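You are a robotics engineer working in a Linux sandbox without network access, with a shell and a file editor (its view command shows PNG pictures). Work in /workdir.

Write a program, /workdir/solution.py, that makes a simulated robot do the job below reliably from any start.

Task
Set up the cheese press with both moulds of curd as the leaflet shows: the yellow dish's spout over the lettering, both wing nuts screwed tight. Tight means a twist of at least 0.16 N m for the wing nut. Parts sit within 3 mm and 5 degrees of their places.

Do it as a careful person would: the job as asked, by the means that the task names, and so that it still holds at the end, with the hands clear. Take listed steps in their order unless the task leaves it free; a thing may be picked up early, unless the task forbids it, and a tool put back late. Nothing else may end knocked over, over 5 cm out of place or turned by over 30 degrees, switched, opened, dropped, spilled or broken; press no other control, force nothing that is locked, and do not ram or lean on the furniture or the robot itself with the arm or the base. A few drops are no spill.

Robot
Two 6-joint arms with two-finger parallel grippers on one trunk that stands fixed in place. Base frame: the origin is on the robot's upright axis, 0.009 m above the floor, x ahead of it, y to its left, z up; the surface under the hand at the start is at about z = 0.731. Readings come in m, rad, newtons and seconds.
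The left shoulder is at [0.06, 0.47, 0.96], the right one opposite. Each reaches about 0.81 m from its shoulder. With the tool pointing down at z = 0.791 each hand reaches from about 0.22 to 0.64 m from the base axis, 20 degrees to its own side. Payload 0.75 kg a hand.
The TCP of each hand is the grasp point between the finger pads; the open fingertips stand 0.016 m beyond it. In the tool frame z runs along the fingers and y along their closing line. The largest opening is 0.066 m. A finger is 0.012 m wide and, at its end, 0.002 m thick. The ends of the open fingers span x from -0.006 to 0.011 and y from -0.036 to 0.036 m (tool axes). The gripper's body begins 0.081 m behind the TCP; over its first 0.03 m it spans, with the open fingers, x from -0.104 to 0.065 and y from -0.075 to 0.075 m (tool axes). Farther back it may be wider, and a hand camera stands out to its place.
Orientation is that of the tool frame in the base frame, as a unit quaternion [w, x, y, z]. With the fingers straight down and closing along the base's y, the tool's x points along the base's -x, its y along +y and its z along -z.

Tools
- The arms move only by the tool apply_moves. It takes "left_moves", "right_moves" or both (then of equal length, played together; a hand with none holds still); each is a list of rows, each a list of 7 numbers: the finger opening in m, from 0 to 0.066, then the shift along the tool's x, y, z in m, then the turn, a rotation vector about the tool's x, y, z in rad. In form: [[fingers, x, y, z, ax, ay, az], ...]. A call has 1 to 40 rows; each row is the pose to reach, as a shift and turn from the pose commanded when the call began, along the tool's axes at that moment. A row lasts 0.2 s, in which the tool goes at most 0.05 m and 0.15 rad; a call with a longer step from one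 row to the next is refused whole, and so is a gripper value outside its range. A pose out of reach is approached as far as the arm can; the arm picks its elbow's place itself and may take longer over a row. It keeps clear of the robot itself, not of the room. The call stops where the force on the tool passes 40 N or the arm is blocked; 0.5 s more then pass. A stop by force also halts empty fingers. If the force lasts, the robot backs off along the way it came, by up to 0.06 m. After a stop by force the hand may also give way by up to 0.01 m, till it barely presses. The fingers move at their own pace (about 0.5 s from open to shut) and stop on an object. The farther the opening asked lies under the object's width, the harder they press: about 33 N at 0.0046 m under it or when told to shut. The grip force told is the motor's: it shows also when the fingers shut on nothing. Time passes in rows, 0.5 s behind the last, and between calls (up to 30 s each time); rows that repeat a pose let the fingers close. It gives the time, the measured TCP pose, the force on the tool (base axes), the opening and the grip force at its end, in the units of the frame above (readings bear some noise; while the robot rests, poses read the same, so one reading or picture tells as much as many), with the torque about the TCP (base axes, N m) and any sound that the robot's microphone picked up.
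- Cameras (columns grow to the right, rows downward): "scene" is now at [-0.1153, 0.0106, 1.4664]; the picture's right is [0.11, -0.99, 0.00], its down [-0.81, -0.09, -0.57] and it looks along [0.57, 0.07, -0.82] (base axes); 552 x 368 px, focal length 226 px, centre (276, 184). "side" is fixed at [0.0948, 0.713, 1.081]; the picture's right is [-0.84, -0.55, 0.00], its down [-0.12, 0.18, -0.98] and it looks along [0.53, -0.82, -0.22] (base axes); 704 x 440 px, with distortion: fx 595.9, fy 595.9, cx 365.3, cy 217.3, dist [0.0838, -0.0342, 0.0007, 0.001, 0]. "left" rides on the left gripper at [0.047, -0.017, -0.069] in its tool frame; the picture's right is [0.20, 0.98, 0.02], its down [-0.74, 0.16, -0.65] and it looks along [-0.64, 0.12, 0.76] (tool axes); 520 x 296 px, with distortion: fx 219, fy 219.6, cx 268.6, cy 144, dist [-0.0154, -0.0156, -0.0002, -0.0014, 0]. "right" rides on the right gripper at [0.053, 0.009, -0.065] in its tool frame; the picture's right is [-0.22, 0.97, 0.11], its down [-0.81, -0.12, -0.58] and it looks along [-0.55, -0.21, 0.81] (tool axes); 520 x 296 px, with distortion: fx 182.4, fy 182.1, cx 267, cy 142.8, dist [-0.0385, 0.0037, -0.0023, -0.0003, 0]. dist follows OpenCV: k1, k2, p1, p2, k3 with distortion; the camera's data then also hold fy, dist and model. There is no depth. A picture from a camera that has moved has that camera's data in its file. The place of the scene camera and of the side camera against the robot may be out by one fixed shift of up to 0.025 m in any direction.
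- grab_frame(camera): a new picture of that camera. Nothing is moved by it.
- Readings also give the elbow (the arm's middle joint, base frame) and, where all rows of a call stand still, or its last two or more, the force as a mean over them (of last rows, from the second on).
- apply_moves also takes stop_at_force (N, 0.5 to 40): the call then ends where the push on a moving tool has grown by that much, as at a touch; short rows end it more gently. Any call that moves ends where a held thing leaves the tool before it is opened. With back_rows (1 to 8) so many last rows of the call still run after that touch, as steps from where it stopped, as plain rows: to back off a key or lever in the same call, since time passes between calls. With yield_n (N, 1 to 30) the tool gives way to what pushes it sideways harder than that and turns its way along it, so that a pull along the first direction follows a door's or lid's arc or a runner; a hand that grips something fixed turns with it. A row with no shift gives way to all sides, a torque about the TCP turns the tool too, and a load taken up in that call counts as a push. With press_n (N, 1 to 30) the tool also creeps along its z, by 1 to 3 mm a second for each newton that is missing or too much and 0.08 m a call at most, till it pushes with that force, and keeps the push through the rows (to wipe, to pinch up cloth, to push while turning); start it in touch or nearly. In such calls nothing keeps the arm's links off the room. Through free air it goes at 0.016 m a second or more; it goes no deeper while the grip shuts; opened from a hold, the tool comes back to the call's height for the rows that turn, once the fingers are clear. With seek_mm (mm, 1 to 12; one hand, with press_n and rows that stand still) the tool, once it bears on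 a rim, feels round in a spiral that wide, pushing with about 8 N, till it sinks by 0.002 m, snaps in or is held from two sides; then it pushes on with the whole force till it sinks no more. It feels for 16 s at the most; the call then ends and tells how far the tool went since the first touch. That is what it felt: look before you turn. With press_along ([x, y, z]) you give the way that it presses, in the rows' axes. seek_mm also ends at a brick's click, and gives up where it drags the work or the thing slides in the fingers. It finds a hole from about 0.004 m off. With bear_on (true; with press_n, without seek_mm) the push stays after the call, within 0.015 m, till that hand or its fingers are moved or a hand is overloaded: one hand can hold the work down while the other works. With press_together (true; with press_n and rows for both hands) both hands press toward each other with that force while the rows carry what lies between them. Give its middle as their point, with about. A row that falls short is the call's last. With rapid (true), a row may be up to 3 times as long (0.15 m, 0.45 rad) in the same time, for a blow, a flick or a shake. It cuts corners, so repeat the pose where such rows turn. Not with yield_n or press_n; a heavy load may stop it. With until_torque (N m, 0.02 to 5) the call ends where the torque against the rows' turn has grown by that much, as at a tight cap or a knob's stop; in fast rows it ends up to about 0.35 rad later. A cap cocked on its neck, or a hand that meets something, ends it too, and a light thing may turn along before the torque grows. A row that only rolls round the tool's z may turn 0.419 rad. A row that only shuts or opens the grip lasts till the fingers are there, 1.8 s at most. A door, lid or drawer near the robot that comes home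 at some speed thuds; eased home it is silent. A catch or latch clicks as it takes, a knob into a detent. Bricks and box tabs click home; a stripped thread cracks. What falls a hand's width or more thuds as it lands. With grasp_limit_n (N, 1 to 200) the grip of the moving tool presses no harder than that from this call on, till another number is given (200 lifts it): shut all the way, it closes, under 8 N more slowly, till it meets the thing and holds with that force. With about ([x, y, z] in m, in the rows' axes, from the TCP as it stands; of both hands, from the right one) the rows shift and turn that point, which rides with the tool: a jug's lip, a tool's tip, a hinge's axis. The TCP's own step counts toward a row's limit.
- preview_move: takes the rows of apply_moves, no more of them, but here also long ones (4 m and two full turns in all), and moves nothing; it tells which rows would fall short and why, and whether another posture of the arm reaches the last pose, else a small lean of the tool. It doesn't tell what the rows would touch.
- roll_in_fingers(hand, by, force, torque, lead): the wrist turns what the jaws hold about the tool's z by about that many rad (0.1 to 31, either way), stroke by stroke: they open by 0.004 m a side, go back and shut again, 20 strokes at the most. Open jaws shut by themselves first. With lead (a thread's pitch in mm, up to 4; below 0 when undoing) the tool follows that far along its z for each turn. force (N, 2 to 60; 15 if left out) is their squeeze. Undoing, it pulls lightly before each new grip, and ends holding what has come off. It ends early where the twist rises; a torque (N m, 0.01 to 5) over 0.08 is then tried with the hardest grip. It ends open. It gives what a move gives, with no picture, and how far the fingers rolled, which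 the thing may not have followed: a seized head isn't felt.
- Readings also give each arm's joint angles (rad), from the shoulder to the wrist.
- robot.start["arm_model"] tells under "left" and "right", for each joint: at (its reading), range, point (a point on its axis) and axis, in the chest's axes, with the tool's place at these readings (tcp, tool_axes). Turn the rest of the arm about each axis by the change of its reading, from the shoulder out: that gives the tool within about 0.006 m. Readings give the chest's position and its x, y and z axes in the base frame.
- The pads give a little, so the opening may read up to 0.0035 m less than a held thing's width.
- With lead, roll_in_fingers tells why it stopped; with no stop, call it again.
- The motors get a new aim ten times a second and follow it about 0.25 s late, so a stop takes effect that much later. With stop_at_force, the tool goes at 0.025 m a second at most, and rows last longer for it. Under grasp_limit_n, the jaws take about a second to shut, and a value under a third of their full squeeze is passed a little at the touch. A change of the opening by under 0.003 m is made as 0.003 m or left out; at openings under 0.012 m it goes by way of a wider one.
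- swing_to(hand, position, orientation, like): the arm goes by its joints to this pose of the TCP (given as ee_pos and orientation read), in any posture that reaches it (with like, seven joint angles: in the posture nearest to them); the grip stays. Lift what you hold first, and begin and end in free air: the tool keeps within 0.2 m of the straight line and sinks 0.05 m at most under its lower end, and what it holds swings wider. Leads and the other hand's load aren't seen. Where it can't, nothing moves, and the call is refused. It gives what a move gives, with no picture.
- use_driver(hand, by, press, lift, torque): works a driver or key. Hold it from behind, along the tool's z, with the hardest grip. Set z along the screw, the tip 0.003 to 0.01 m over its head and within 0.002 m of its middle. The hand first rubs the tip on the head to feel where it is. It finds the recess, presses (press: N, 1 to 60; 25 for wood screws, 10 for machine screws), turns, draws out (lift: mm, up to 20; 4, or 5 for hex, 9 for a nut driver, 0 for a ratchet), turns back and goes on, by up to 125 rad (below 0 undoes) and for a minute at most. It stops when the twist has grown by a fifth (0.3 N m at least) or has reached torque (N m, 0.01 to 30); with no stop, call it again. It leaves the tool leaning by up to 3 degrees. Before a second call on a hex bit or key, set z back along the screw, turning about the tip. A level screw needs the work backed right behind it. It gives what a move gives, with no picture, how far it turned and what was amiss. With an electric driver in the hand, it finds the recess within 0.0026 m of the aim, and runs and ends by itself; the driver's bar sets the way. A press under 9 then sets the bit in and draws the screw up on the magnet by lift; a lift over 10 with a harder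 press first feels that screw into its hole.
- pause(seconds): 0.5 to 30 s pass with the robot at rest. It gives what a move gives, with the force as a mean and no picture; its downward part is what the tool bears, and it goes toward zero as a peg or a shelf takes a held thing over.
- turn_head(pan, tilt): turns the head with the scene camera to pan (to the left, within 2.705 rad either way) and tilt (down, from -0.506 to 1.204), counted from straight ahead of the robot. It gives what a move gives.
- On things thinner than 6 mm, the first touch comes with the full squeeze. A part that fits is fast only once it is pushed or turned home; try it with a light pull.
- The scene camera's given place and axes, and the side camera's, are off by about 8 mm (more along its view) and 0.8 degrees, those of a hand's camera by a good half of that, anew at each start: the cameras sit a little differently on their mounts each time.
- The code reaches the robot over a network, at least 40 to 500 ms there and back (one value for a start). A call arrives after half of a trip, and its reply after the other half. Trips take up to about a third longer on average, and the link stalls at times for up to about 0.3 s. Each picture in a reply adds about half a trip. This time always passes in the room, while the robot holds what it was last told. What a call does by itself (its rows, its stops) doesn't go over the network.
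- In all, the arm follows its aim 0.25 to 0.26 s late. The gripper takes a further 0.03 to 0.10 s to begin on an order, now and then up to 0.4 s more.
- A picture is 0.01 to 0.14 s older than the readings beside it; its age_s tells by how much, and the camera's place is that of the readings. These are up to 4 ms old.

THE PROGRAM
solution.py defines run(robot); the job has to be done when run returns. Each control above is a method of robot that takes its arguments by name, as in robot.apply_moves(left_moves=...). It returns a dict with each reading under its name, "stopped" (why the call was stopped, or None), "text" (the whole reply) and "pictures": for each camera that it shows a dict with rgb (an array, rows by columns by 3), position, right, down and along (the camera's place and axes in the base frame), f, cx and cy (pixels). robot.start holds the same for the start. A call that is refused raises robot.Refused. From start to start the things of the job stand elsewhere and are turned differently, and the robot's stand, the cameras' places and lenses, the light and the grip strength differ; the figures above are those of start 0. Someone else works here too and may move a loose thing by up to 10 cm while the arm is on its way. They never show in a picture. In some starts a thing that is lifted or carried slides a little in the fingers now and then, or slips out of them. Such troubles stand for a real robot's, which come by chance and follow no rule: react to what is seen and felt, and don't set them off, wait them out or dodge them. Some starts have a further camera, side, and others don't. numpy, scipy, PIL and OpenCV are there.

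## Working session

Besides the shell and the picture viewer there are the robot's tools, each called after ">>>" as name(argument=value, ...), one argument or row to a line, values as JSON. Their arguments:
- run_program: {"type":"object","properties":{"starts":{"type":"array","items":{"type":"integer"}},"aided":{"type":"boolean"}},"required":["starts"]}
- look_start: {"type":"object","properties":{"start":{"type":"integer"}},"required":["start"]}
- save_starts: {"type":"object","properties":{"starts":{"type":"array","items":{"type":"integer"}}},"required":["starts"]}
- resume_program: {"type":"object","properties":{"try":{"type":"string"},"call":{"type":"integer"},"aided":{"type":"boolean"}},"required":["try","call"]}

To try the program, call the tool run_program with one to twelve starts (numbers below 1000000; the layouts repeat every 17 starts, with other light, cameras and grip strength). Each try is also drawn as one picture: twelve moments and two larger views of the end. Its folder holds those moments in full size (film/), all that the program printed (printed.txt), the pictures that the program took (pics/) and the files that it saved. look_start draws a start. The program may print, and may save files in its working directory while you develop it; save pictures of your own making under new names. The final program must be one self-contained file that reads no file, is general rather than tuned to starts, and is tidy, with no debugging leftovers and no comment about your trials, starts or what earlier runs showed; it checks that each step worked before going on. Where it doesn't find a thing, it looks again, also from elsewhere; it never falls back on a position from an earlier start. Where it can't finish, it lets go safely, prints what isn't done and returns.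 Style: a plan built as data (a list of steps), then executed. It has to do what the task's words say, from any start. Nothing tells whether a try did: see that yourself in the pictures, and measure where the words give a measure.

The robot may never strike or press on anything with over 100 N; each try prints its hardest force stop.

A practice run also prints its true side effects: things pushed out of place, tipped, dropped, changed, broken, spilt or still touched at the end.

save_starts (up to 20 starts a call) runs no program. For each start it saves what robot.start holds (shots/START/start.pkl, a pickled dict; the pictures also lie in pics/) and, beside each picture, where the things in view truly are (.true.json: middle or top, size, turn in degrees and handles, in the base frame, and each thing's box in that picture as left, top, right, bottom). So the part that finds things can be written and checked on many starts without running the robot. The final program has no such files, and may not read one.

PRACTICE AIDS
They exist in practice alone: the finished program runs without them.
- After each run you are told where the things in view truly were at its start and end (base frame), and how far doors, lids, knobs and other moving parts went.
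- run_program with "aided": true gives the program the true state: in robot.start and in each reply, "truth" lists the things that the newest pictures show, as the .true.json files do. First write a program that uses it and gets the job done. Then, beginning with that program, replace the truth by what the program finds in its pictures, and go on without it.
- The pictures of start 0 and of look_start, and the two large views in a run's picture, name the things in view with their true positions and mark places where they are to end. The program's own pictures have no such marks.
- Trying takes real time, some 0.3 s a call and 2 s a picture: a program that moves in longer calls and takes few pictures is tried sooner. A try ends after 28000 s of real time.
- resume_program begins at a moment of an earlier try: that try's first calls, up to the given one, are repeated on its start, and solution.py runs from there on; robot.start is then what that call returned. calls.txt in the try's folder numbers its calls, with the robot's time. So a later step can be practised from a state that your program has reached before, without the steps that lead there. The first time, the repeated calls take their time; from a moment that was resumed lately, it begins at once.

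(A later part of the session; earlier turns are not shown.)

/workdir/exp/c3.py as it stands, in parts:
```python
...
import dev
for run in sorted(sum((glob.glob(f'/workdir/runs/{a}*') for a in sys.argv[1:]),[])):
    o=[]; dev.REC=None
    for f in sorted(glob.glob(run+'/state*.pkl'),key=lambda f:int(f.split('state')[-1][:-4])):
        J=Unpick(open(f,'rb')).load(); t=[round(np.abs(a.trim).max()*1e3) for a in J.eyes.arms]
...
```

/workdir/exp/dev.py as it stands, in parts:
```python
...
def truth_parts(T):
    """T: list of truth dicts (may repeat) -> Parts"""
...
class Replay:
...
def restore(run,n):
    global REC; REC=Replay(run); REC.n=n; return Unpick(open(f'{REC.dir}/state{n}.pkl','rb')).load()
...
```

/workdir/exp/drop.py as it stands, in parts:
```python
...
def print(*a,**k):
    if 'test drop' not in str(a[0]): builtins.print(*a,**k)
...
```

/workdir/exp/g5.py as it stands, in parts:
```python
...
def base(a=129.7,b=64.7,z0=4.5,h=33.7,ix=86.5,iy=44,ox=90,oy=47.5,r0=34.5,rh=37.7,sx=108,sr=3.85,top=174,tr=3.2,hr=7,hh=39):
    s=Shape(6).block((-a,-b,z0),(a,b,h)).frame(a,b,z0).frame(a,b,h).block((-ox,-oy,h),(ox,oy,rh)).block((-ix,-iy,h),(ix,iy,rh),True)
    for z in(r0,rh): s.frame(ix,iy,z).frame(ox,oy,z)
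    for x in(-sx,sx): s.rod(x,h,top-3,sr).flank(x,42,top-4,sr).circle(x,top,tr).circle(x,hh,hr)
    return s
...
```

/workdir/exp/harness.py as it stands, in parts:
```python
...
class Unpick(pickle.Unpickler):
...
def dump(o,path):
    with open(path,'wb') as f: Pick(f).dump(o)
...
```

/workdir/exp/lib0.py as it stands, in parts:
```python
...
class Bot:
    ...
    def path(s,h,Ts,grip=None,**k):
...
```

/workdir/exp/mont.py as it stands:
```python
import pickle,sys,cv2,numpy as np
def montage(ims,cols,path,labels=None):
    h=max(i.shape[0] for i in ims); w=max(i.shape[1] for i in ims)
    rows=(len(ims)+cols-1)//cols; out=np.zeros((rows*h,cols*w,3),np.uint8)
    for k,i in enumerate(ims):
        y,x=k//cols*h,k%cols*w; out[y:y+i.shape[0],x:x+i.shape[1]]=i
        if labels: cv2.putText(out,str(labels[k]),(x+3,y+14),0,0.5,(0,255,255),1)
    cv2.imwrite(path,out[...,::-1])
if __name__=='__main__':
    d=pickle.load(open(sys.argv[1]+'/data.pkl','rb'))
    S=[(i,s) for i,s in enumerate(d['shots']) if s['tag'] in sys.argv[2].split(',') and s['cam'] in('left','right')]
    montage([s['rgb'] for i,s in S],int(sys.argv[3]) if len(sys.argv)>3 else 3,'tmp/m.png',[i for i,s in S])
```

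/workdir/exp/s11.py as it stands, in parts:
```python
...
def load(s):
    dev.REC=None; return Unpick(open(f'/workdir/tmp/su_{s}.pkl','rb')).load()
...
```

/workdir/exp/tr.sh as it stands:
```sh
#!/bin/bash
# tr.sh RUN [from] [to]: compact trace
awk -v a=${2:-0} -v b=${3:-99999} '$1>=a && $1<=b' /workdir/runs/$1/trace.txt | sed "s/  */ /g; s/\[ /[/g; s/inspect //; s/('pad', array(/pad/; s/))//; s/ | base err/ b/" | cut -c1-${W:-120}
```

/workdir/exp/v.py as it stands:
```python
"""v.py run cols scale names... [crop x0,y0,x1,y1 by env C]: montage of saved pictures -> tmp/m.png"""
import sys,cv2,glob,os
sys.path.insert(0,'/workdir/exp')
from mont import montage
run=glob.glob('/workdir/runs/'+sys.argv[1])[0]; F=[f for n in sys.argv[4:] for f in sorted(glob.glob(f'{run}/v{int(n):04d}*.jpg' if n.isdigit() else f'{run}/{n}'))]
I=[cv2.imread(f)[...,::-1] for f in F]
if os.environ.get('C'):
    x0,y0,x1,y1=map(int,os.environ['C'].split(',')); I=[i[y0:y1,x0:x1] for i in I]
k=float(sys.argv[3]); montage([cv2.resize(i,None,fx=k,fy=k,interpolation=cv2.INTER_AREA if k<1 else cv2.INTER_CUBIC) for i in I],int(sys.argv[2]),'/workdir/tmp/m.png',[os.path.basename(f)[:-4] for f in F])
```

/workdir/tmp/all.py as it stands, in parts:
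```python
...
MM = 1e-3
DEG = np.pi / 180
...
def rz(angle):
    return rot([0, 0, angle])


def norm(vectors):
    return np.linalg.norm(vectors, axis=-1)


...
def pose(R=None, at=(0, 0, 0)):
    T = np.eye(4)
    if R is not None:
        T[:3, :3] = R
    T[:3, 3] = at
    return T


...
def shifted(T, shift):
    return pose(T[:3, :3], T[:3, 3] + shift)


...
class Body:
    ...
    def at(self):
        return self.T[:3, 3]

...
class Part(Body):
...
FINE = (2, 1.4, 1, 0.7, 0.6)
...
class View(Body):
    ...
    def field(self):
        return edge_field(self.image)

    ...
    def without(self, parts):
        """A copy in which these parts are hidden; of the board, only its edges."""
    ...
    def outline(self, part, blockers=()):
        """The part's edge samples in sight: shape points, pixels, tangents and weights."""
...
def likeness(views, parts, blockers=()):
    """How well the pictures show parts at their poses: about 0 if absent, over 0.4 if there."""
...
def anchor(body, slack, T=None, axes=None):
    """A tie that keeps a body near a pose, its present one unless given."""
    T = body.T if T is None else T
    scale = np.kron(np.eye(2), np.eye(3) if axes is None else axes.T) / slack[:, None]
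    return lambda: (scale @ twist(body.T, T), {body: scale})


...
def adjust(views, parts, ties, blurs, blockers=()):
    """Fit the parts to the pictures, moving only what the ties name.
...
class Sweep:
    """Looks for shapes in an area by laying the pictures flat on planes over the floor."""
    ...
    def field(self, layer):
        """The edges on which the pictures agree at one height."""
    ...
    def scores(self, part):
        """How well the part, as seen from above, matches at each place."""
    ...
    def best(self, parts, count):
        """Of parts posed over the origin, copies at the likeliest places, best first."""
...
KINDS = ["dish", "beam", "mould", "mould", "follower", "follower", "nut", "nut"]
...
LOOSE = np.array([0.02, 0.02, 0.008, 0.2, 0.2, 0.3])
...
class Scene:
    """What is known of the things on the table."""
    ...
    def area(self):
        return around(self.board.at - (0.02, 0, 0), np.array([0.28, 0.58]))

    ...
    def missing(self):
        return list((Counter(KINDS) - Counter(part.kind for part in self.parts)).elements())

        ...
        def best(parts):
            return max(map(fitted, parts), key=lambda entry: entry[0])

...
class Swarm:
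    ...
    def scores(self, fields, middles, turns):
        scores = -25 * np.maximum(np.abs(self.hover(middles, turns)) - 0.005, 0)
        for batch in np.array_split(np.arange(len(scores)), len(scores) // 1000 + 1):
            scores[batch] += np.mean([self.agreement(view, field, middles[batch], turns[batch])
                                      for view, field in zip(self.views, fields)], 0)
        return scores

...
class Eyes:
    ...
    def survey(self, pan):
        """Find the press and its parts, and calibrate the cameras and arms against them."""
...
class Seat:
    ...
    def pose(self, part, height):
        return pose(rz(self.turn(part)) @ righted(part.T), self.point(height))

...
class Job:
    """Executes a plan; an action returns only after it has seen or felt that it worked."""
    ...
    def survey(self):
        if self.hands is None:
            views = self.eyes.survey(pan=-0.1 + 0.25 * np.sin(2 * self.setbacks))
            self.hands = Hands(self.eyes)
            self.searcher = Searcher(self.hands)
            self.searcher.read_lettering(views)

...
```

```bash
cd /workdir && W=150 exp/tr.sh 036_start61 | grep -E "SEARCH|FOUND|LOST|SETBACK|locate nut|transfer nut" | head -50; python - <<'E'
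import cv2,glob,numpy as np
f=sorted(glob.glob('/workdir/runs/036_start61/pics/*.png'))
print([x.split('/')[-1] for x in f[:26]])
g=[x for x in f if 'right' in x][1:10]; s=[x for x in f if 'scene' in x][1]
ims=[cv2.resize(cv2.imread(x),(520,296)) for x in [s,g[0],g[1],g[4],g[7],g[8]]]
cv2.imwrite('/workdir/tmp/m.png',np.vstack([np.hstack(ims[:3]),np.hstack(ims[3:])]))
E
```

```text
112 SEARCH nut 5 [(539, 157, 0.29)] [([0.583, -0.352, 0.764], -126.0, 0)]
120 SEARCH nut 8 [(536, 151, 0.13)] [([0.583, -0.352, 0.764], -126.0, 0)]
129 SEARCH nut 8 [(316, 52, 0.17)] [([0.583, -0.352, 0.764], -126.0, 0)]
138 SEARCH nut 8 [(442, 46, 0.22)] [([0.583, -0.352, 0.764], -126.0, 0)]
220 LOST follower [607.2 428.7 753.4]
230 SEARCH follower 5 [(3, 1, 0.73)] [([0.55, 0.408, 0.777], -118.0, 0)]
236 SEARCH follower 8 [(3, 0, 0.79)] [([0.55, 0.408, 0.777], -118.0, 0)]
236 FOUND follower [552.7 410.3 776.4] 0 press [-380.5 112.7 24.5]
357 == transfer nut right pad [0. 0. 14.5] lean 52 cant -0 cost 10.3 
360 locate nut 0.73 err [3. 2.5 0.5] tilt 0.1/0 w 61.0 
363 locate nut 0.75 err [3.3 2.1 0.6] tilt 0.1/0 w 61.0 
369 locate nut 0.81 err [3.3 2.3 -1. ] tilt 2.0/1 w 49.4 pad[0.1, 1.4, 15.3]
371 locate nut 0.81 err [2.9 3.1 -0.9] tilt 1.3/2 w 49.4 pad[-0. , 1.6, 15.5]
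388 SETBACK Setback('cannot find a nut') ['fit:2005']
436 SEARCH nut 4 [(5, 166, 0.11)] [([0.584, -0.352, 0.764], -126.0, 0)]
446 SEARCH nut 5 [(434, 27, 0.38)] [([0.584, -0.352, 0.764], -126.0, 0)]
452 SEARCH nut 8 [(435, 19, 0.33)] [([0.584, -0.352, 0.764], -126.0, 0)]
459 SEARCH nut 8 [(509, 164, 0.07)] [([0.584, -0.352, 0.764], -126.0, 0)]
467 SEARCH nut 8 [(423, 39, 0.43)] [([0.584, -0.352, 0.764], -126.0, 0)]
467 FOUND nut [411.3 34.7 762.7] 39 press [-12.1 -75.6 11.1]
467 == transfer nut left pad [17.4 0. 15.5] lean 31 cant 29 cost 8.7 
471 locate nut 0.48 err [-43.2 -105.7 -166.1] tilt 38.8/0 w 16.3 
471 SETBACK Setback('the nut has shifted') ['fit:2010', 'pick:1903']
473 LOST nut [433.1 33.2 753.9]
473 SETBACK Setback('no arm can get at the nut') ['fit:2009', 'transfer:1528']
482 SEARCH nut 5 [(420, 136, 0.21)] [([0.584, -0.352, 0.764], -126.0, 0)]
490 SEARCH nut 8 [(433, 14, 0.37)] [([0.584, -0.352, 0.764], -126.0, 0)]
539 SEARCH nut 5 [(587, 86, 0.21)] [([0.584, -0.352, 0.764], -126.0, 0)]
547 SEARCH nut 8 [(588, 93, 0.17)] [([0.584, -0.352, 0.764], -126.0, 0)]
554 SEARCH nut 8 [(531, 177, 0.19)] [([0.584, -0.352, 0.764], -126.0, 0)]
554 FOUND nut [411.3 45.2 764.7] 14 press [-22.8 -74.6 13.1]
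554 == transfer nut right pad [0. 0. 14.5] lean 36 cant 3 cost 22.2 
558 locate nut 0.51 err [-49.3 -77.3 -164.2] tilt 13.8/0 w 63.4 
558 SETBACK Setback('the nut has shifted') ['fit:2010', 'pick:1903']
561 LOST nut [425.5 55.5 753.5]
561 SETBACK Setback('no arm can get at the nut') ['fit:2009', 'transfer:1528']
570 SEARCH nut 5 [(426, 28, 0.34)] [([0.584, -0.352, 0.764], -126.0, 0)]
578 SEARCH nut 8 [(426, 21, 0.29)] [([0.584, -0.352, 0.764], -126.0, 0)]
585 SEARCH nut 8 [(366, 155, 0.16)] [([0.584, -0.352, 0.764], -126.0, 0)]
636 SEARCH nut 5 [(529, 163, 0.21)] [([0.584, -0.352, 0.764], -126.0, 0)]
642 SEARCH nut 8 [(529, 9, 0.15)] [([0.584, -0.352, 0.764], -126.0, 0)]
642 FOUND nut [415.1 40.1 759.5] 21 press [-17.1 -71.2 7.7]
642 LOST nut [416.1 36. 748.7]
642 SETBACK Setback('no arm can get at the nut') ['fit:2009', 'transfer:1528']
652 SEARCH nut 5 [(424, 38, 0.37)] [([0.584, -0.352, 0.764], -126.0, 0)]
658 SEARCH nut 8 [(432, 34, 0.51)] [([0.584, -0.352, 0.764], -126.0, 0)]
658 FOUND nut [409.1 43.8 762.7] 34 press [-21.5 -77. 11.1]
658 == transfer nut right pad [0. 0. 14.5] lean 19 cant 3 cost 10.6 
663 locate nut 0.24 err [-47.5 -90.1 -166.3] tilt 33.6/0 w 63.4 
663 LOST nut [415.5 43.6 753. ]
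['000_left.png', '000_right.png', '000_scene.png', '000_side.png', '007_scene.png', '011_left.png', '014_left.png', '018_left.png', '022_left.png', '025_left.png', '029_left.png', '033_left.png', '036_left.png', '040_left.png', '045_right.png', '048_right.png', '052_right.png', '056_right.png', '059_right.png', '063_right.png', '067_right.png', '071_right.png', '074_right.png', '077_scene.png', '080_left.png', '084_left.png']
```

View /workdir/tmp/m.png

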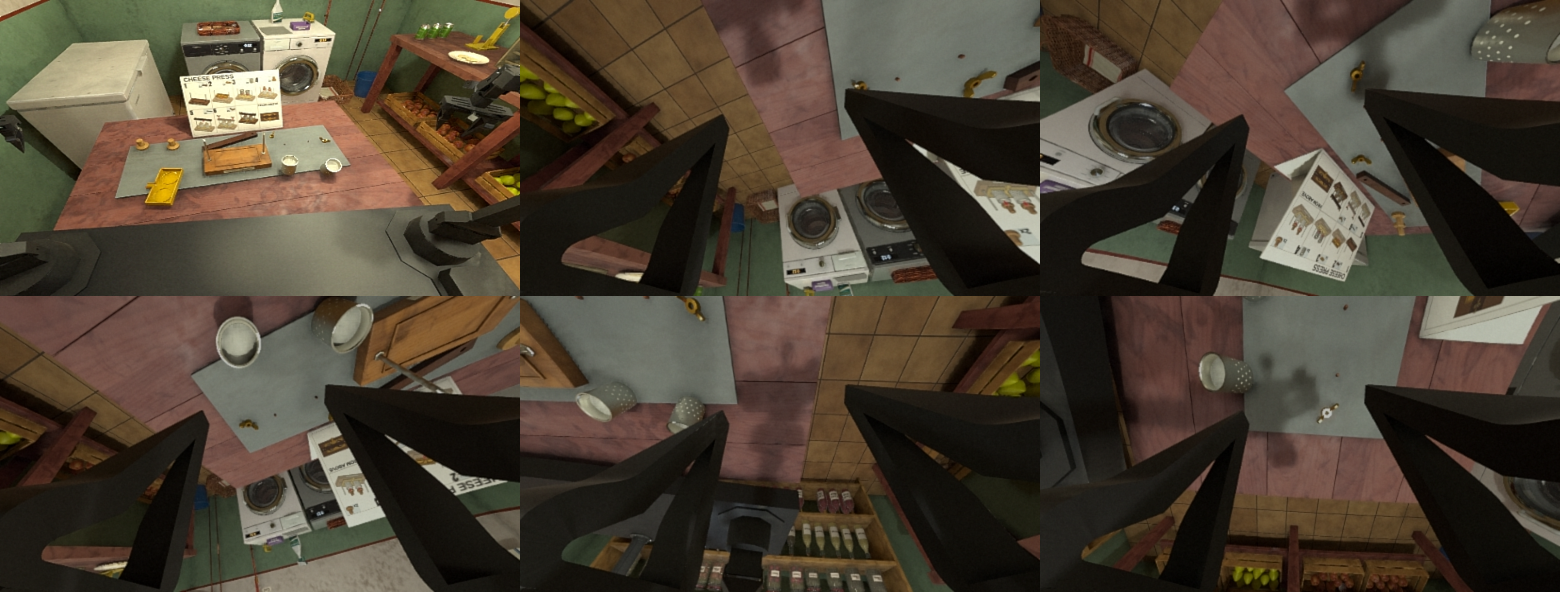

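```bash
cd /workdir/exp && cat > s21.py <<'E'
"""s21.py RUN...: replay the survey up to the searches; keep the views"""
from dev import *
import dev
class Done(Exception): pass
for run in sys.argv[1:]:
    if os.path.exists(f'/workdir/tmp/sv_{run}.pkl'): continue
    dev.REC=R=Replay(run); J=Job(R)
    def search(s,kind,views,area,*a):
        V=[copy(v) for v in views]
        for v in V: v.__dict__.pop('field',None); v.image=v.image.round().astype(np.uint8)
        dump((V,s,[t for n in range(1,R.n+1) for t in R.tape[n].get('truth',[])]),f'/workdir/tmp/sv_{run}.pkl'); raise Done
    Scene.search=search
    try: J.survey()
    except Done: pass
    except Exception as e: print(run,repr(e))
E
cat > s22.py <<'E'
"""s22.py RUN: rank of the true nuts in the sweep"""
from dev import *
import dev
for run in sys.argv[1:]:
    V,S,T=Unpick(open(f'/workdir/tmp/sv_{run}.pkl','rb')).load()
    for v in V: v.image=v.image.astype(np.float32)
    TP=truth_parts(T)
    for kind in KINDS[:-2]: S.parts+=filter(None,[S.search(kind,V,S.area())])
    off=S.base.at-[p for p in TP if p.kind=='base'][0].at; print(run,'off',off*1e3,len(S.parts))
    sw=Sweep([v.without(S.things) for v in V],S.area(),S.floor,2.5*MM)
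    poses=[Part('nut',pose(rz(a*DEG)),S.gauge) for a in range(0,180,12)]; sc=np.max([sw.scores(p) for p in poses],0)
    G=list(sw.best(poses,30))
    for p in TP:
        if p.kind=='nut':
            q=Part('nut',shifted(p.T,off),S.gauge); d=[norm((g.at-q.at)[:2]) for g in G]; adjust(V,[q],[anchor(q,LOOSE)],FINE,S.parts)
            print(p.at,'rank',np.argmin(d),min(d),'score',sc[norm(sw.ground[...,:2]-q.at[:2])<.006].max(),'like',likeness(V,[q],S.parts),[round(likeness([v],[q],S.parts),2) for v in V if len(v.outline(q)[0])>8])
    print([(g.at[:2].round(2).tolist(),round(float(sc[norm(sw.ground[...,:2]-g.at[:2])<.002].max()),2)) for g in G[:10]])
    cv2.imwrite('/workdir/tmp/m.png',cv2.resize(np.vstack([(sc.T*500).clip(0,255),norm(sw.field(2)).T*300]).clip(0,255).astype(np.uint8),None,fx=2,fy=2))
E
python s21.py 036_start61 && python s22.py 036_start61; df -h /workdir | tail -1
```

```text
036_start61 off [ 1.89  3.97 -0.52] 7
[ 0.64 -0.13  0.75] rank 0 0.002620211395425731 score 0.30293847587282546 like 0.5724128484417501 [0.26, 0.55, 0.49, 0.26, 0.74, 0.64, 0.62, 0.61, 0.44, 0.28]
[ 0.58 -0.35  0.75] rank 3 0.12594334786804515 score 0.17101335108742044 like 0.5816430825641586 [0.49, 0.46, 0.48, 0.67, 0.34, 0.57, 0.55, 0.59, 0.61, 0.6, 0.43]
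[([0.64, -0.12], 0.3), ([0.7, 0.24], 0.31), ([0.7, -0.24], 0.26), ([0.71, -0.35], 0.23), ([0.46, 0.17], 0.31), ([0.62, 0.64], 0.23), ([0.23, 0.6], 0.19), ([0.67, 0.2], 0.2), ([0.5, 0.18], 0.24), ([0.52, 0.17], 0.2)]
/dev/vda        252G   19G   63G  23% /
```

View /workdir/tmp/m.png

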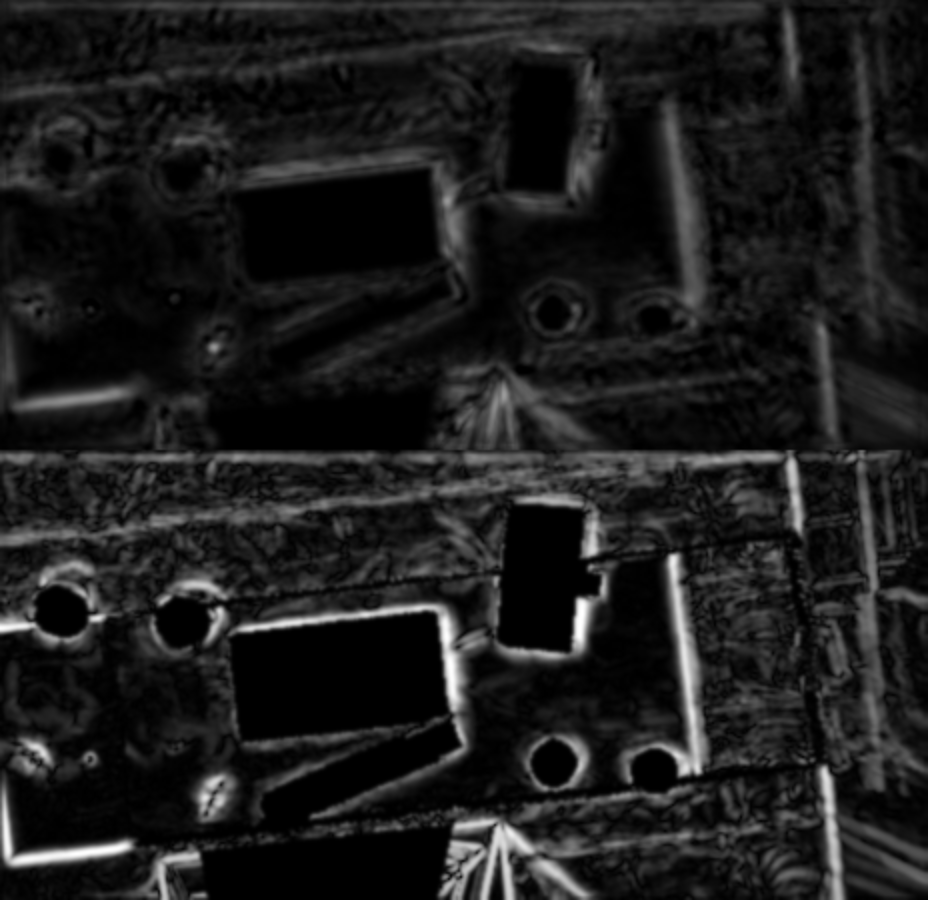

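```bash
cd /workdir/exp && cat > c4.py <<'E'
from dev import *
import dev
for run in sorted(sum((glob.glob(f'/workdir/runs/{a}*') for a in sys.argv[1:]),[])):
    F=sorted(glob.glob(run+'/state*.pkl'),key=lambda f:int(f.split('state')[-1][:-4])); n=int(F[0].split('state')[-1][:-4])
    try: J=restore(run.split('/')[-1],n); S=J.hands.scene
    except Exception as e: print(run,repr(e)[:50]); continue
    T=[t for k in range(1,n+1) for t in dev.REC.tape[k].get('truth',[])]; P=truth_parts(T)
    b=[p for p in P if p.kind=='board'][0]; lf=[t for t in T if t['name']=='leaflet']
    print(run[-11:],((S.board.at-b.at)*1e3).round(),round(S.gauge.scale-b.gauge.scale,3),S.missing(),((S.leaflet.at-lf[0]['centre'])*1e3).round() if lf else '')
E
python c4.py 032 034 035 036 | paste - -
```

```text
032_start32 [-5. -0. -1.] 0.0 [] [-26.   1.  -2.]	032_start33 [ 2. -4. -1.] -0.001 [] [-15.  -5.  -1.]
032_start34 [-9. -8. -0.] -0.001 [] [-28. -11.  -1.]	032_start35 [6. 5. 3.] -0.0 [] [-15.   6.   3.]
032_start36 [ 6.  4. -0.] -0.002 [] [-8.  6. -0.]	032_start37 [-2. -2. -0.] -0.0 [] [-20.  -3.  -2.]
032_start38 [ 1.  3. -0.] -0.001 [] [-17.   7.  -0.]	032_start39 [ 2. -5. -1.] -0.001 [] [-15.  -6.  -0.]
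034_start40 [ 1.  7. -1.] -0.001 [] [-22.   7.  -1.]	034_start41 [-3.  9. -0.] 0.0 [] [-23.  10.  -2.]
034_start42 [-5.  3.  2.] -0.002 [] [-24.   4.  -1.]	034_start43 [-1. -1. -1.] -0.001 [] [-18.  -4.  -1.]
034_start44 [2. 3. 0.] -0.002 [] [-15.   3.  -1.]	034_start45 [-1. -2. -0.] -0.003 [] [-18.  -3.  -1.]
035_start46 [ 0. -5.  1.] -0.002 [] [-18.  -9.  -1.]	035_start47 [-1.  4. -0.] -0.002 [] [-21.   5.  -2.]
035_start48 [-2. -2.  1.] -0.002 [] [-21.  -1.   0.]	035_start49 [-5. -1. -1.] 0.001 [] [-26.  -0.  -2.]
035_start50 [ 3. -3. -0.] -0.001 [] [-16.  -5.  -1.]	035_start51 [-8. -8.  0.] -0.001 [] [-25. -11.  -1.]
035_start52 [6. 5. 2.] -0.0 [] [-14.   5.   2.]	035_start53 [6. 4. 0.] -0.001 [] [-10.   6.   1.]
035_start54 [-2. -2. -1.] 0.0 [] [-20.  -3.  -2.]	035_start55 [0. 3. 0.] -0.002 [] [-18.   8.  -1.]
035_start56 [ 1. -4. -0.] -0.002 [] [-16.  -6.  -1.]	035_start57 [ 1.  7. -1.] -0.001 [] [-18.   9.  -3.]
036_start58 [-4.  8.  1.] -0.002 [] [-21.  10.  -1.]	036_start59 [-4.  3.  0.] 0.0 [] [-24.   4.  -1.]
036_start60 [-1. -1. -1.] -0.001 [] [-19.  -3.  -2.]	036_start61 [-16. 157.  -1.] -0.003 ['nut'] [-18.   2.  -2.]
036_start62 [-1. -3. -2.] -0.001 [] [-18.  -3.  -1.]	036_start63 [-0. -5.  1.] -0.001 [] [-19.  -9.  -0.]
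036_start64 [-1.  4. -0.] -0.001 [] [-21.   5.  -0.]	036_start65 [-2. -2.  0.] -0.001 [] [-20.  -4.   0.]
036_start66 [-6. -1. -0.] -0.0 [] [-27.   0.  -1.]	036_start67 [ 2. -4. -0.] -0.002 [] [-16.  -5.  -1.]
```

```bash
cd /workdir && W=170 exp/tr.sh 036_start60 330 1348 | grep -E "SEARCH|FOUND|LOST|SETBACK|locate beam|transfer beam" | sed -n '/transfer beam/,$p' | awk 'NR<16 || /FOUND|transfer|locate|SETBACK/ && !/cannot find/' | head -48; grep -E "force on the tool|heard" runs/036_start60/log.txt runs/036_start59/log.txt | cut -c1-150
```

```text
576 == transfer beam right pad [-112.8 0. 13.6] lean 30 cant -21 cost 28.7 
580 locate beam 0.67 err [-0.8 -1.3 -0.3] tilt 0.0/0 w 43.8 
584 locate beam 0.7 err [-1. -1.3 0.3] tilt 0.1/0 w 43.8 
590 locate beam 0.56 err [-16.4 -2.2 7.3] tilt 18.0/26 w 30.6 pad[-112. , -1. , 17.4]
592 locate beam 0.74 err [-15. -2. 1.] tilt 23.0/24 w 30.6 pad[-114. , -1.1, 19.3]
597 locate beam 0.78 err [-16.4 0.2 25.5] tilt 3.4/15 w 30.4 pad[-112. , -1.8, 17.4]
600 locate beam 0.72 err [-17.1 0.2 24.6] tilt 2.3/14 w 30.3 pad[-112.5, -1.7, 17.8]
603 locate beam 0.79 err [-18.8 -1.2 21.3] tilt 3.5/12 w 30.3 pad[-112.6, -1.6, 18. ]
608 locate beam 0.71 err [-18.6 -0.8 18.6] tilt 3.4/12 w 30.3 pad[-113.1, -1.8, 18.7]
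611 locate beam 0.75 err [-15.8 -3.3 35.2] tilt 9.1/8 w 30.3 pad[-112.9, -1.1, 17.1]
614 locate beam 0.77 err [-11.8 -2. 38.9] tilt 8.5/10 w 30.3 pad[-113. , -0.7, 16.9]
618 locate beam 0.76 err [-9. 0.5 26.1] tilt 1.8/12 w 30.3 pad[-113.4, -0.6, 17.7]
623 locate beam 0.88 err [-5. -0.4 26.4] tilt 0.5/12 w 30.4 pad[-113.2, -0.2, 17.6]
628 locate beam 0.87 err [-5.7 0.3 29.8] tilt 3.7/13 w 30.9 pad[-113.6, -0.3, 17.5]
631 locate beam 0.86 err [-4.5 -0.2 28.2] tilt 2.9/12 w 30.9 pad[-114.9, 0.1, 16.8]
634 locate beam 0.83 err [-5.3 0.3 30.3] tilt 2.1/15 w 30.9 pad[-114.4, 0.1, 16.7]
639 locate beam 0.85 err [-8.4 0.9 27.8] tilt 2.5/12 w 31.6 pad[-115.8, -0. , 17.5]
644 locate beam 0.82 err [-4. -0.3 27. ] tilt 1.8/12 w 31.9 pad[-115.6, 0.3, 17.4]
649 locate beam 0.71 err [-4.5 -0. 27.6] tilt 0.9/12 w 32.4 pad[-116.3, 0.1, 17.6]
650 SETBACK Stopped('the right arm was stopped: stopped in row 26 (right hand): the held thing left the tool; the commanded pose is now the measured one') ['fit:2012', 'i
852 FOUND beam [547. -71.4 892. ] 7 press [14.3 50.6 151.7]
852 == transfer beam right pad [0. 0. 8.8] lean 23 cant -1 cost 0.9 
855 locate beam 0.12 err [-61.2 81.7 0.6] tilt 6.7/9 w 43.9 
855 SETBACK Setback('the beam is no longer where it was') ['fit:2010', 'pick:1901']
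1291 FOUND beam [587.6 -103.3 891.2] 7 press [50.3 89.6 151. ]
1291 == transfer beam right pad [0. 0. 8.8] lean 23 cant 0 cost 1.5 
1293 locate beam 0.9 err [0.1 -0.7 -0.3] tilt 6.9/6 w 43.9 
1297 locate beam 0.88 err [0.4 -0.8 -0.2] tilt 6.9/6 w 43.9 
1303 locate beam 0.76 err [0.3 -0.3 0.2] tilt 6.2/6 w 30.4 pad[0.1, -0.2, 7.1]
1305 locate beam 0.84 err [-0.3 -0.2 0. ] tilt 0.6/0 w 30.4 pad[0.3, -0.1, 7.2]
1321 SETBACK Setback('the beam does not sit right') ['fit:2012', 'insert:1988', 'check_seat:1997']
1324 == transfer beam right pad [0. 0. 8.9] lean 13 cant -10 cost 1.7 
1326 locate beam 0.76 err [-0.9 -0.1 0.4] tilt 5.7/5 w 44.3 
1329 locate beam 0.77 err [-1. 0.6 0.4] tilt 5.7/5 w 44.3 
1335 locate beam 0.75 err [-1.1 -0.5 0.9] tilt 9.7/10 w 30.4 pad[2. , -0.2, 12.3]
1336 SETBACK Stopped('the right arm was stopped: stopped in row 4 (right hand): the force on the tool passed its limit at 40 N (the readings are from after the stop); the
runs/036_start60/log.txt:1336 apply_moves right {'right_moves': 10} 3967.2 stopped in row 4 (right hand): the force on the tool passed its limit at 40
runs/036_start60/log.txt:1339 apply_moves right {'right_moves': 19} 3972.1 stopped in row 4 (right hand): the force on the tool passed its limit at 40
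runs/036_start60/log.txt:1342 apply_moves right {'right_moves': 21} 3976.9 stopped in row 3 (right hand): the force on the tool passed its limit at 40
runs/036_start60/log.txt:1344 apply_moves right {'right_moves': 5} 3979.1 stopped in row 4 (right hand): the force on the tool passed its limit at 40 
runs/036_start59/log.txt:82 apply_moves left {'left_moves': 17} 151.7 stopped in row 7 (left hand): the force on the tool passed its limit at 40 N (th
```

```bash
cd /workdir && for d in runs/02[6-9]_* runs/03[0-6]_*; do [ -f $d/trace.txt ] || continue; s=${d##*start}; awk -v s=$((s%17)) -v d=${d##*/} '/#### +lower/&&!a{a=$1} /#### +put a wing/&&!b{b=$1} /transfer beam/&&c++<3{gsub(/ +/," "); sub(/.*transfer beam /,""); sub(/pad /,""); gsub(/lean |cant |cost /,""); t=t" | "$0} END{if(a) print s,d,(b?b-a:"-"),t}' $d/trace.txt; done | sort -n | sed 's/_start/_/; s/right/r/g; s/left/l/g; s/\[ /[/g' | cut -c1-170
```

```text
0 032_34 61  | r [0. 0. 12.6] 22 -21 8.5 
0 035_51 29  | r [0. 0. 12.6] 22 -21 8.5 
1 026_18 70  | r [0. 0. 8.9] 22 0 3.9 
1 029_18 31  | r [0. 0. 8.9] 22 0 2.8 
1 032_35 32  | r [0. 0. 8.9] 23 0 2.6 
2 029_19 32  | r [0. 0. 13.1] 27 -16 6.4 
2 035_53 33  | r [0. 0. 11.6] 27 16 6.4 
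3 030_20 33  | l [18.9 0. 8.5] 38 -0 12.6 
3 032_37 35  | l [18.9 0. 8.5] 38 -0 11.7 
4 032_38 32  | r [0. 0. 13.3] 30 21 8.8 
4 035_55 32  | r [0. 0. 11.9] 34 -16 9.0 
5 030_22 36  | r [37.9 0. 12.2] 40 16 15.1 
5 032_39 170  | r [-37.9 0. 12.3] 40 -16 15.5  | r [0. 0. 8.5] 15 0 0.3 
6 029_23 33  | r [-37.6 0. 13.8] 40 -16 17.4 
6 035_57 35  | r [18.8 0. 13.7] 36 21 14.7 
7 030_24 33  | l [76.7 0. 13.5] 30 -21 23.3 
7 036_58 213  | l [76.6 0. 13.5] 30 -21 23.6  | r [76.6 0. 14.1] 42 21 26.4  | l [0. 0. 9.6] 29 -8 2.6 
8 030_25 31  | r [-115.6 0. 9. ] 30 0 24.6 
8 036_59 54  | r [79.7 0. 9. ] 37 -0 23.3 
9 029_26 32  | r [-112.9 0. 14.7] 26 -21 28.7 
9 034_43 -  | r [112.8 0. 13.6] 30 21 28.7  | r [-112.8 0. 14. ] 36 -21 30.4 
9 036_60 -  | r [-112.8 0. 13.6] 30 -21 28.7  | r [0. 0. 8.8] 23 -1 0.9  | r [0. 0. 8.8] 23 0 1.5 
10 030_27 44  | l [0. 0. 8.7] 38 -0 6.9 
10 036_61 30  | l [0. 0. 8.7] 37 -0 6.5 
11 031_28 32  | r [0. 0. 9.2] 25 10 3.5 
11 036_62 34  | r [0. 0. 9.2] 25 10 3.5 
12 031_29 31  | r [0. 0. 14.1] 36 21 9.7 
12 036_63 44  | r [0. 0. 14.1] 36 21 9.7 
13 031_30 31  | r [79.4 0. 8.9] 22 0 17.1 
13 035_47 35  | r [79.3 0. 8.9] 22 0 17.3 
13 036_64 32  | r [-79.4 0. 8.9] 30 0 17.3 
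14 031_31 34  | r [0. 0. 11.8] 27 16 6.1 
14 035_48 31  | r [0. 0. 11.8] 27 16 6.1 
14 036_65 31  | r [0. 0. 11.8] 27 16 6.1 
15 032_32 82  | r [0. 0. 11.3] 22 16 6.0  | r [0. 0. 9.] 31 1 1.2 
15 036_66 -  | r [0. 0. 11.3] 22 16 5.9  | r [0. 0. 8.9] 30 0 1.1  | r [0. 0. 9.4] 25 -10 2.1 
16 032_33 51  | r [0. 0. 8.7] 30 0 4.5 
16 035_50 29  | r [0. 0. 8.7] 30 -0 4.2 
16 036_67 31  | r [0. 0. 8.7] 30 0 4.0 
```

```bash
cd /workdir && n=$(grep -m1 "#### *lower" runs/036_start58/trace.txt | cut -d' ' -f1); m=$(grep -m1 "#### *put a wing" runs/036_start58/trace.txt | cut -d' ' -f1); W=110 exp/tr.sh 036_start58 $n $m | grep -v "####" | awk '!/^[0-9]+ beam/ || c++%3==0' | head -48; W=120 exp/tr.sh 036_start59 62 90; awk '$1>=76 && $1<=84' runs/036_start59/log.txt | cut -c1-130
```

```text
301 follower 0.65 [42.1 1.5 90.7] 48.7 err [-1.5 7.6 1.5] tilt 1.5/0 b [-3. 7.4 1.1]
302 == transfer beam left pad [76.6 0. 13.5] lean 30 cant -21 cost 23.6 
305 locate beam 0.61 err [-0.2 56.6 1.2] tilt 0.2/0 w 44.1 
305 SETBACK Setback('the beam has shifted') ['fit:2010', 'pick:1903']
308 == transfer beam right pad [76.6 0. 14.1] lean 42 cant 21 cost 26.4 
310 locate beam 0.77 err [-0.4 52.6 1.2] tilt 0.3/0 w 43.3 
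314 locate beam 0.79 err [-0.2 50.1 1.5] tilt 0.6/0 w 43.3 
318 locate beam 0.78 err [-0.9 40. -0.3] tilt 5.4/18 w 30.0 pad[-69.7, 1.1, 20.1]
320 locate beam 0.75 err [-4.3 34.6 0.4] tilt 1.8/18 w 30.0 pad[-66.9, 1.3, 20.3]
325 beam 0.72 [4.4 6.7 188.4] -0.5 err [-2.2 31.9 0.6] tilt 18.2/19 b [-3.4 7.9 0.5]
334 beam 0.68 [0.5 1.7 175.3] -0.5 err [-1.8 28.6 1.4] tilt 1.2/2 b [-2.4 8.8 0.4]
343 beam 0.7 [-3.8 2.2 175.1] -0.7 err [-1.9 28.7 1.8] tilt 0.7/2 b [-2.4 7.9 0.9]
353 beam 0.69 [0.1 -1.2 178.4] 0.2 err [-2.5 26.9 1.1] tilt 0.3/1 b [-2.9 8.9 0. ]
362 beam 0.67 [0.3 1.7 179.7] -0.4 err [-2.2 31.9 1.8] tilt 0.4/1 b [-3. 6. 1.6]
365 locate beam 0.69 err [-2.4 31. -1.9] tilt 10.3/12 w 30.0 pad[-64.1, 0.3, 22. ]
368 beam 0.67 [5.6 2.5 165.3] -0.8 err [-1.7 30.3 -3.8] tilt 12.3/12 b [-2.9 6.6 0.9]
377 beam 0.64 [-5.3 0.5 186.4] 0.3 err [-3.2 31.6 1. ] tilt 0.8/1 b [-3.5 5.6 1.3]
386 beam 0.21 [0.4 0.6 163.6] -0.0 err [-0.5 33.2 6.3] tilt 2.8/12 b [-2.6 8.6 0.5]
386 locate beam 0.52 err [0.3 33.8 17.8] tilt 5.0/12 w 30.0 pad[-64.2, 2.9, 10.8]
387 SETBACK Setback('the beam does not go in') ['fit:2012', 'insert:1984']
398 == transfer beam left pad [0. 0. 9.6] lean 29 cant -8 cost 2.6 
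400 locate beam 0.45 err [-3.9 33.1 23.3] tilt 2.8/13 w 44.1 
404 locate beam 0.44 err [-4.7 38.3 20.1] tilt 2.9/13 w 44.1 
407 SETBACK Setback('the fingers missed the beam') ['fit:2010', 'pick:1907']
411 == transfer beam left pad [0. 0. 9.7] lean 29 cant 8 cost 2.8 
413 locate beam 0.56 err [-7.6 21.4 20.1] tilt 2.8/13 w 44.1 
413 SETBACK Setback('the beam has shifted') ['fit:2010', 'pick:1903']
415 == transfer beam right pad [0. 0. 9.6] lean 33 cant 8 cost 2.8 
417 locate beam 0.44 err [-4.8 21.8 21.1] tilt 2.8/13 w 43.7 
421 locate beam 0.54 err [0.2 2.9 21.9] tilt 2.7/13 w 43.7 
421 SETBACK Setback('the beam has shifted') ['fit:2010', 'pick:1903']
423 == transfer beam right pad [0. 0. 9.7] lean 33 cant -8 cost 3.3 
425 locate beam 0.36 err [-8.4 0.7 21.6] tilt 2.7/13 w 43.7 
425 LOST beam [511.9 -11.8 930.3]
425 SETBACK Setback('the beam is no longer where it was') ['fit:2010', 'pick:1901']
437 SEARCH beam 5 [(248, 54, 0.24)] [([0.649, -0.068, 0.768], 79.0, 0)]
481 SEARCH beam 4 [(9, 1, 0.81)] [([0.649, -0.068, 0.768], 79.0, 0)]
481 FOUND beam [646.6 -58.8 769. ] 0 press [77.7 147.3 10.3]
481 == transfer beam right pad [19.1 0. 12.3] lean 40 cant 16 cost 11.6 
483 locate beam 0.83 err [-2.5 9.9 2.2] tilt 0.0/0 w 43.7 
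487 locate beam 0.85 err [-2.4 10.2 1.8] tilt 0.1/0 w 43.7 
492 locate beam 0.9 err [-3.8 7.3 -2.3] tilt 8.6/17 w 30.0 pad[-15.5, -1.3, 14.9]
494 locate beam 0.92 err [-4. 4.3 -2.1] tilt 0.7/8 w 30.0 pad[-14.8, -1.4, 15.3]
503 beam 0.84 [0.8 1.9 178.8] -0.4 err [-3.4 7.6 1. ] tilt 0.3/0 b [-3.4 6.3 0.6]
514 beam 0.82 [-0.8 0. 140.4] -0.0 err [-2.8 8.1 1.5] tilt 0.7/0 b [-3. 7.1 0.8]
62 lettering 0.53
62 #### put the dish on the base, spout over the lettering clock 80.5 cpu 66 real 325
63 == transfer dish left pad [29.9 -40.5 15. ] lean 38 cant 0 cost 11.3 
66 locate dish 0.82 err [-5.6 3.1 0.3] tilt 0.7/0 w 15.6 
68 locate dish 0.77 err [-5.8 2.6 0.6] tilt 0.7/0 w 15.6 
74 locate dish 0.71 err [-5.1 2.6 0.4] tilt 1.6/1 w 3.6 pad[30.6, -40.5, 12.6]
77 locate dish 0.74 err [-3. -0.6 0.9] tilt 3.6/4 w 3.6 pad[30.3, -40.5, 13.4]
77 SETBACK Setback("out of the left arm's reach") ['fit:2012', 'insert:1975', 'glide:1327', 'joints:1290']
84 #### put the dish on the base, spout over the lettering clock 154.0 cpu 72 real 387
86 == transfer dish right pad [-29.9 -40.5 15. ] lean 15 cant 3 cost 2.4 
89 locate dish 0.79 err [-3.8 -0.4 8.6] tilt 2.1/0 w 16.1 
76 apply_moves left {'left_moves': 13} 141.9 None [0.4646, -0.1015, 0.8655] [-5.2, 6.8, 0.0] [0.01, 0.26, -0.05] 0.0036 32.8 []
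78 apply_moves left {'left_moves': 2} 143.4 None [0.4636, -0.1001, 0.8605] [2.3, -2.9, -3.6] [-0.09, 0.08, 0.0] 0.0036 32.5 []
79 apply_moves left {'left_moves': 6} 145.3 None [0.4626, -0.1009, 0.8924] [-9.4, 9.1, -0.9] [-0.23, -0.08, 0.09] 0.0036 32.9 []
80 apply_moves left {'left_moves': 2} 147.4 None [0.462, -0.101, 0.8953] [-0.5, 0.4, -1.4] [-0.2, 0.05, 0.07] 0.0036 33.0 []
81 apply_moves left {'left_moves': 2} 149.6 None [0.4614, -0.1002, 0.8937] [1.8, -1.8, -3.0] [-0.11, 0.11, 0.0] 0.0036 33.1 []
82 apply_moves left {'left_moves': 17} 151.7 stopped in row 7 (left hand): the force on the tool passed its limit at 40 N (the rea
83 apply_moves left {'left_moves': 2} 152.8 None [0.4615, -0.0982, 0.8746] [-12.0, 12.7, 1.0] [-0.21, -0.12, 0.11] 0.0175 0.0 ['st
84 apply_moves left {'left_moves': 3} 154.0 None [0.4643, -0.1005, 0.9075] [0.6, -0.4, -1.6] [0.13, 0.15, -0.11] 0.0175 0.1 ['stop
```

```bash
cd /workdir && python exp/v.py 036_start60 3 0.5 584 590 592 597 && W=110 exp/tr.sh 036_start60 590 604; awk '$1>=584 && $1<=598' runs/036_start60/log.txt | cut -c1-140
```

```text
590 locate beam 0.56 err [-16.4 -2.2 7.3] tilt 18.0/26 w 30.6 pad[-112. , -1. , 17.4]
592 locate beam 0.74 err [-15. -2. 1.] tilt 23.0/24 w 30.6 pad[-114. , -1.1, 19.3]
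597 beam 0.29 [9.7 -5.1 178.4] 1.7 err [-19. -2.2 24.9] tilt 3.8/15 b [-1.7 -0.1 -0.7]
597 locate beam 0.78 err [-16.4 0.2 25.5] tilt 3.4/15 w 30.4 pad[-112. , -1.8, 17.4]
597 beam 0.31 [7.2 -5.2 177.8] 2.0 err [-19.1 -1.4 25.1] tilt 3.6/15 b [-1.7 -1.5 0. ]
600 beam 0.26 [0.7 1.8 174.2] -0.1 err [-18.8 -0.8 24.5] tilt 2.6/14 b [-1.5 -1.8 -0. ]
600 locate beam 0.72 err [-17.1 0.2 24.6] tilt 2.3/14 w 30.3 pad[-112.5, -1.7, 17.8]
600 beam 0.3 [3. 2.7 170.9] -0.9 err [-16.7 -1.9 21. ] tilt 6.0/14 b [-1.5 -0.9 -0.3]
603 beam 0.33 [-0. -3.4 178.8] 1.1 err [-20.2 -2.1 20.8] tilt 3.5/12 b [-1.5 -1.1 -0.3]
603 locate beam 0.79 err [-18.8 -1.2 21.3] tilt 3.5/12 w 30.3 pad[-112.6, -1.6, 18. ]
603 beam 0.34 [0.5 -3.7 178.2] 1.1 err [-20.5 -2.2 20. ] tilt 3.9/12 b [-1.5 -0.7 -0.4]
585 apply_moves right {'right_moves': 4} 1440.8 None [0.6702, -0.1773, 0.7748] [-18.1, -6.4, 3.2] [0.11, -0.2, -0.09] 0.0438 0.1 []
586 apply_moves right {'right_moves': 2} 1441.8 None [0.6698, -0.1773, 0.7743] [5.5, 2.0, -5.7] [-0.01, -0.24, -0.09] 0.0438 0.1 []
587 apply_moves right {'right_moves': 2} 1442.8 None [0.6703, -0.1783, 0.7742] [15.8, 6.1, -5.2] [-0.11, -0.02, 0.03] 0.0438 0.1 []
588 apply_moves right {'right_moves': 2} 1443.8 None [0.6755, -0.1761, 0.7853] [-19.1, -6.7, 2.6] [0.1, -0.16, -0.02] 0.0309 33.2 []
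589 apply_moves right {'right_moves': 7} 1446.1 None [0.6796, -0.1741, 0.8345] [3.4, 0.4, -5.8] [0.16, -0.18, -0.11] 0.0306 32.9 []
591 apply_moves right {'right_moves': 16} 1451.2 None [0.5058, -0.179, 0.9651] [1.4, 0.2, 3.5] [-0.22, 0.18, 0.11] 0.0306 33.0 []
593 apply_moves right {'right_moves': 8} 1453.8 None [0.5099, -0.1862, 0.9533] [1.0, 1.1, 1.6] [-0.25, -0.15, -0.19] 0.0306 33.0 []
595 apply_moves left {'left_moves': 29} 1461.3 None [0.5018, 0.0453, 0.9897] [-7.3, 5.5, 2.6] [-0.12, -0.11, -0.22] 0.0659 0.0 []
598 apply_moves right {'right_moves': 2} 1464.3 None [0.5123, -0.1819, 0.9477] [-0.4, -0.9, 5.5] [-0.06, 0.08, 0.16] 0.0303 33.1 []
```

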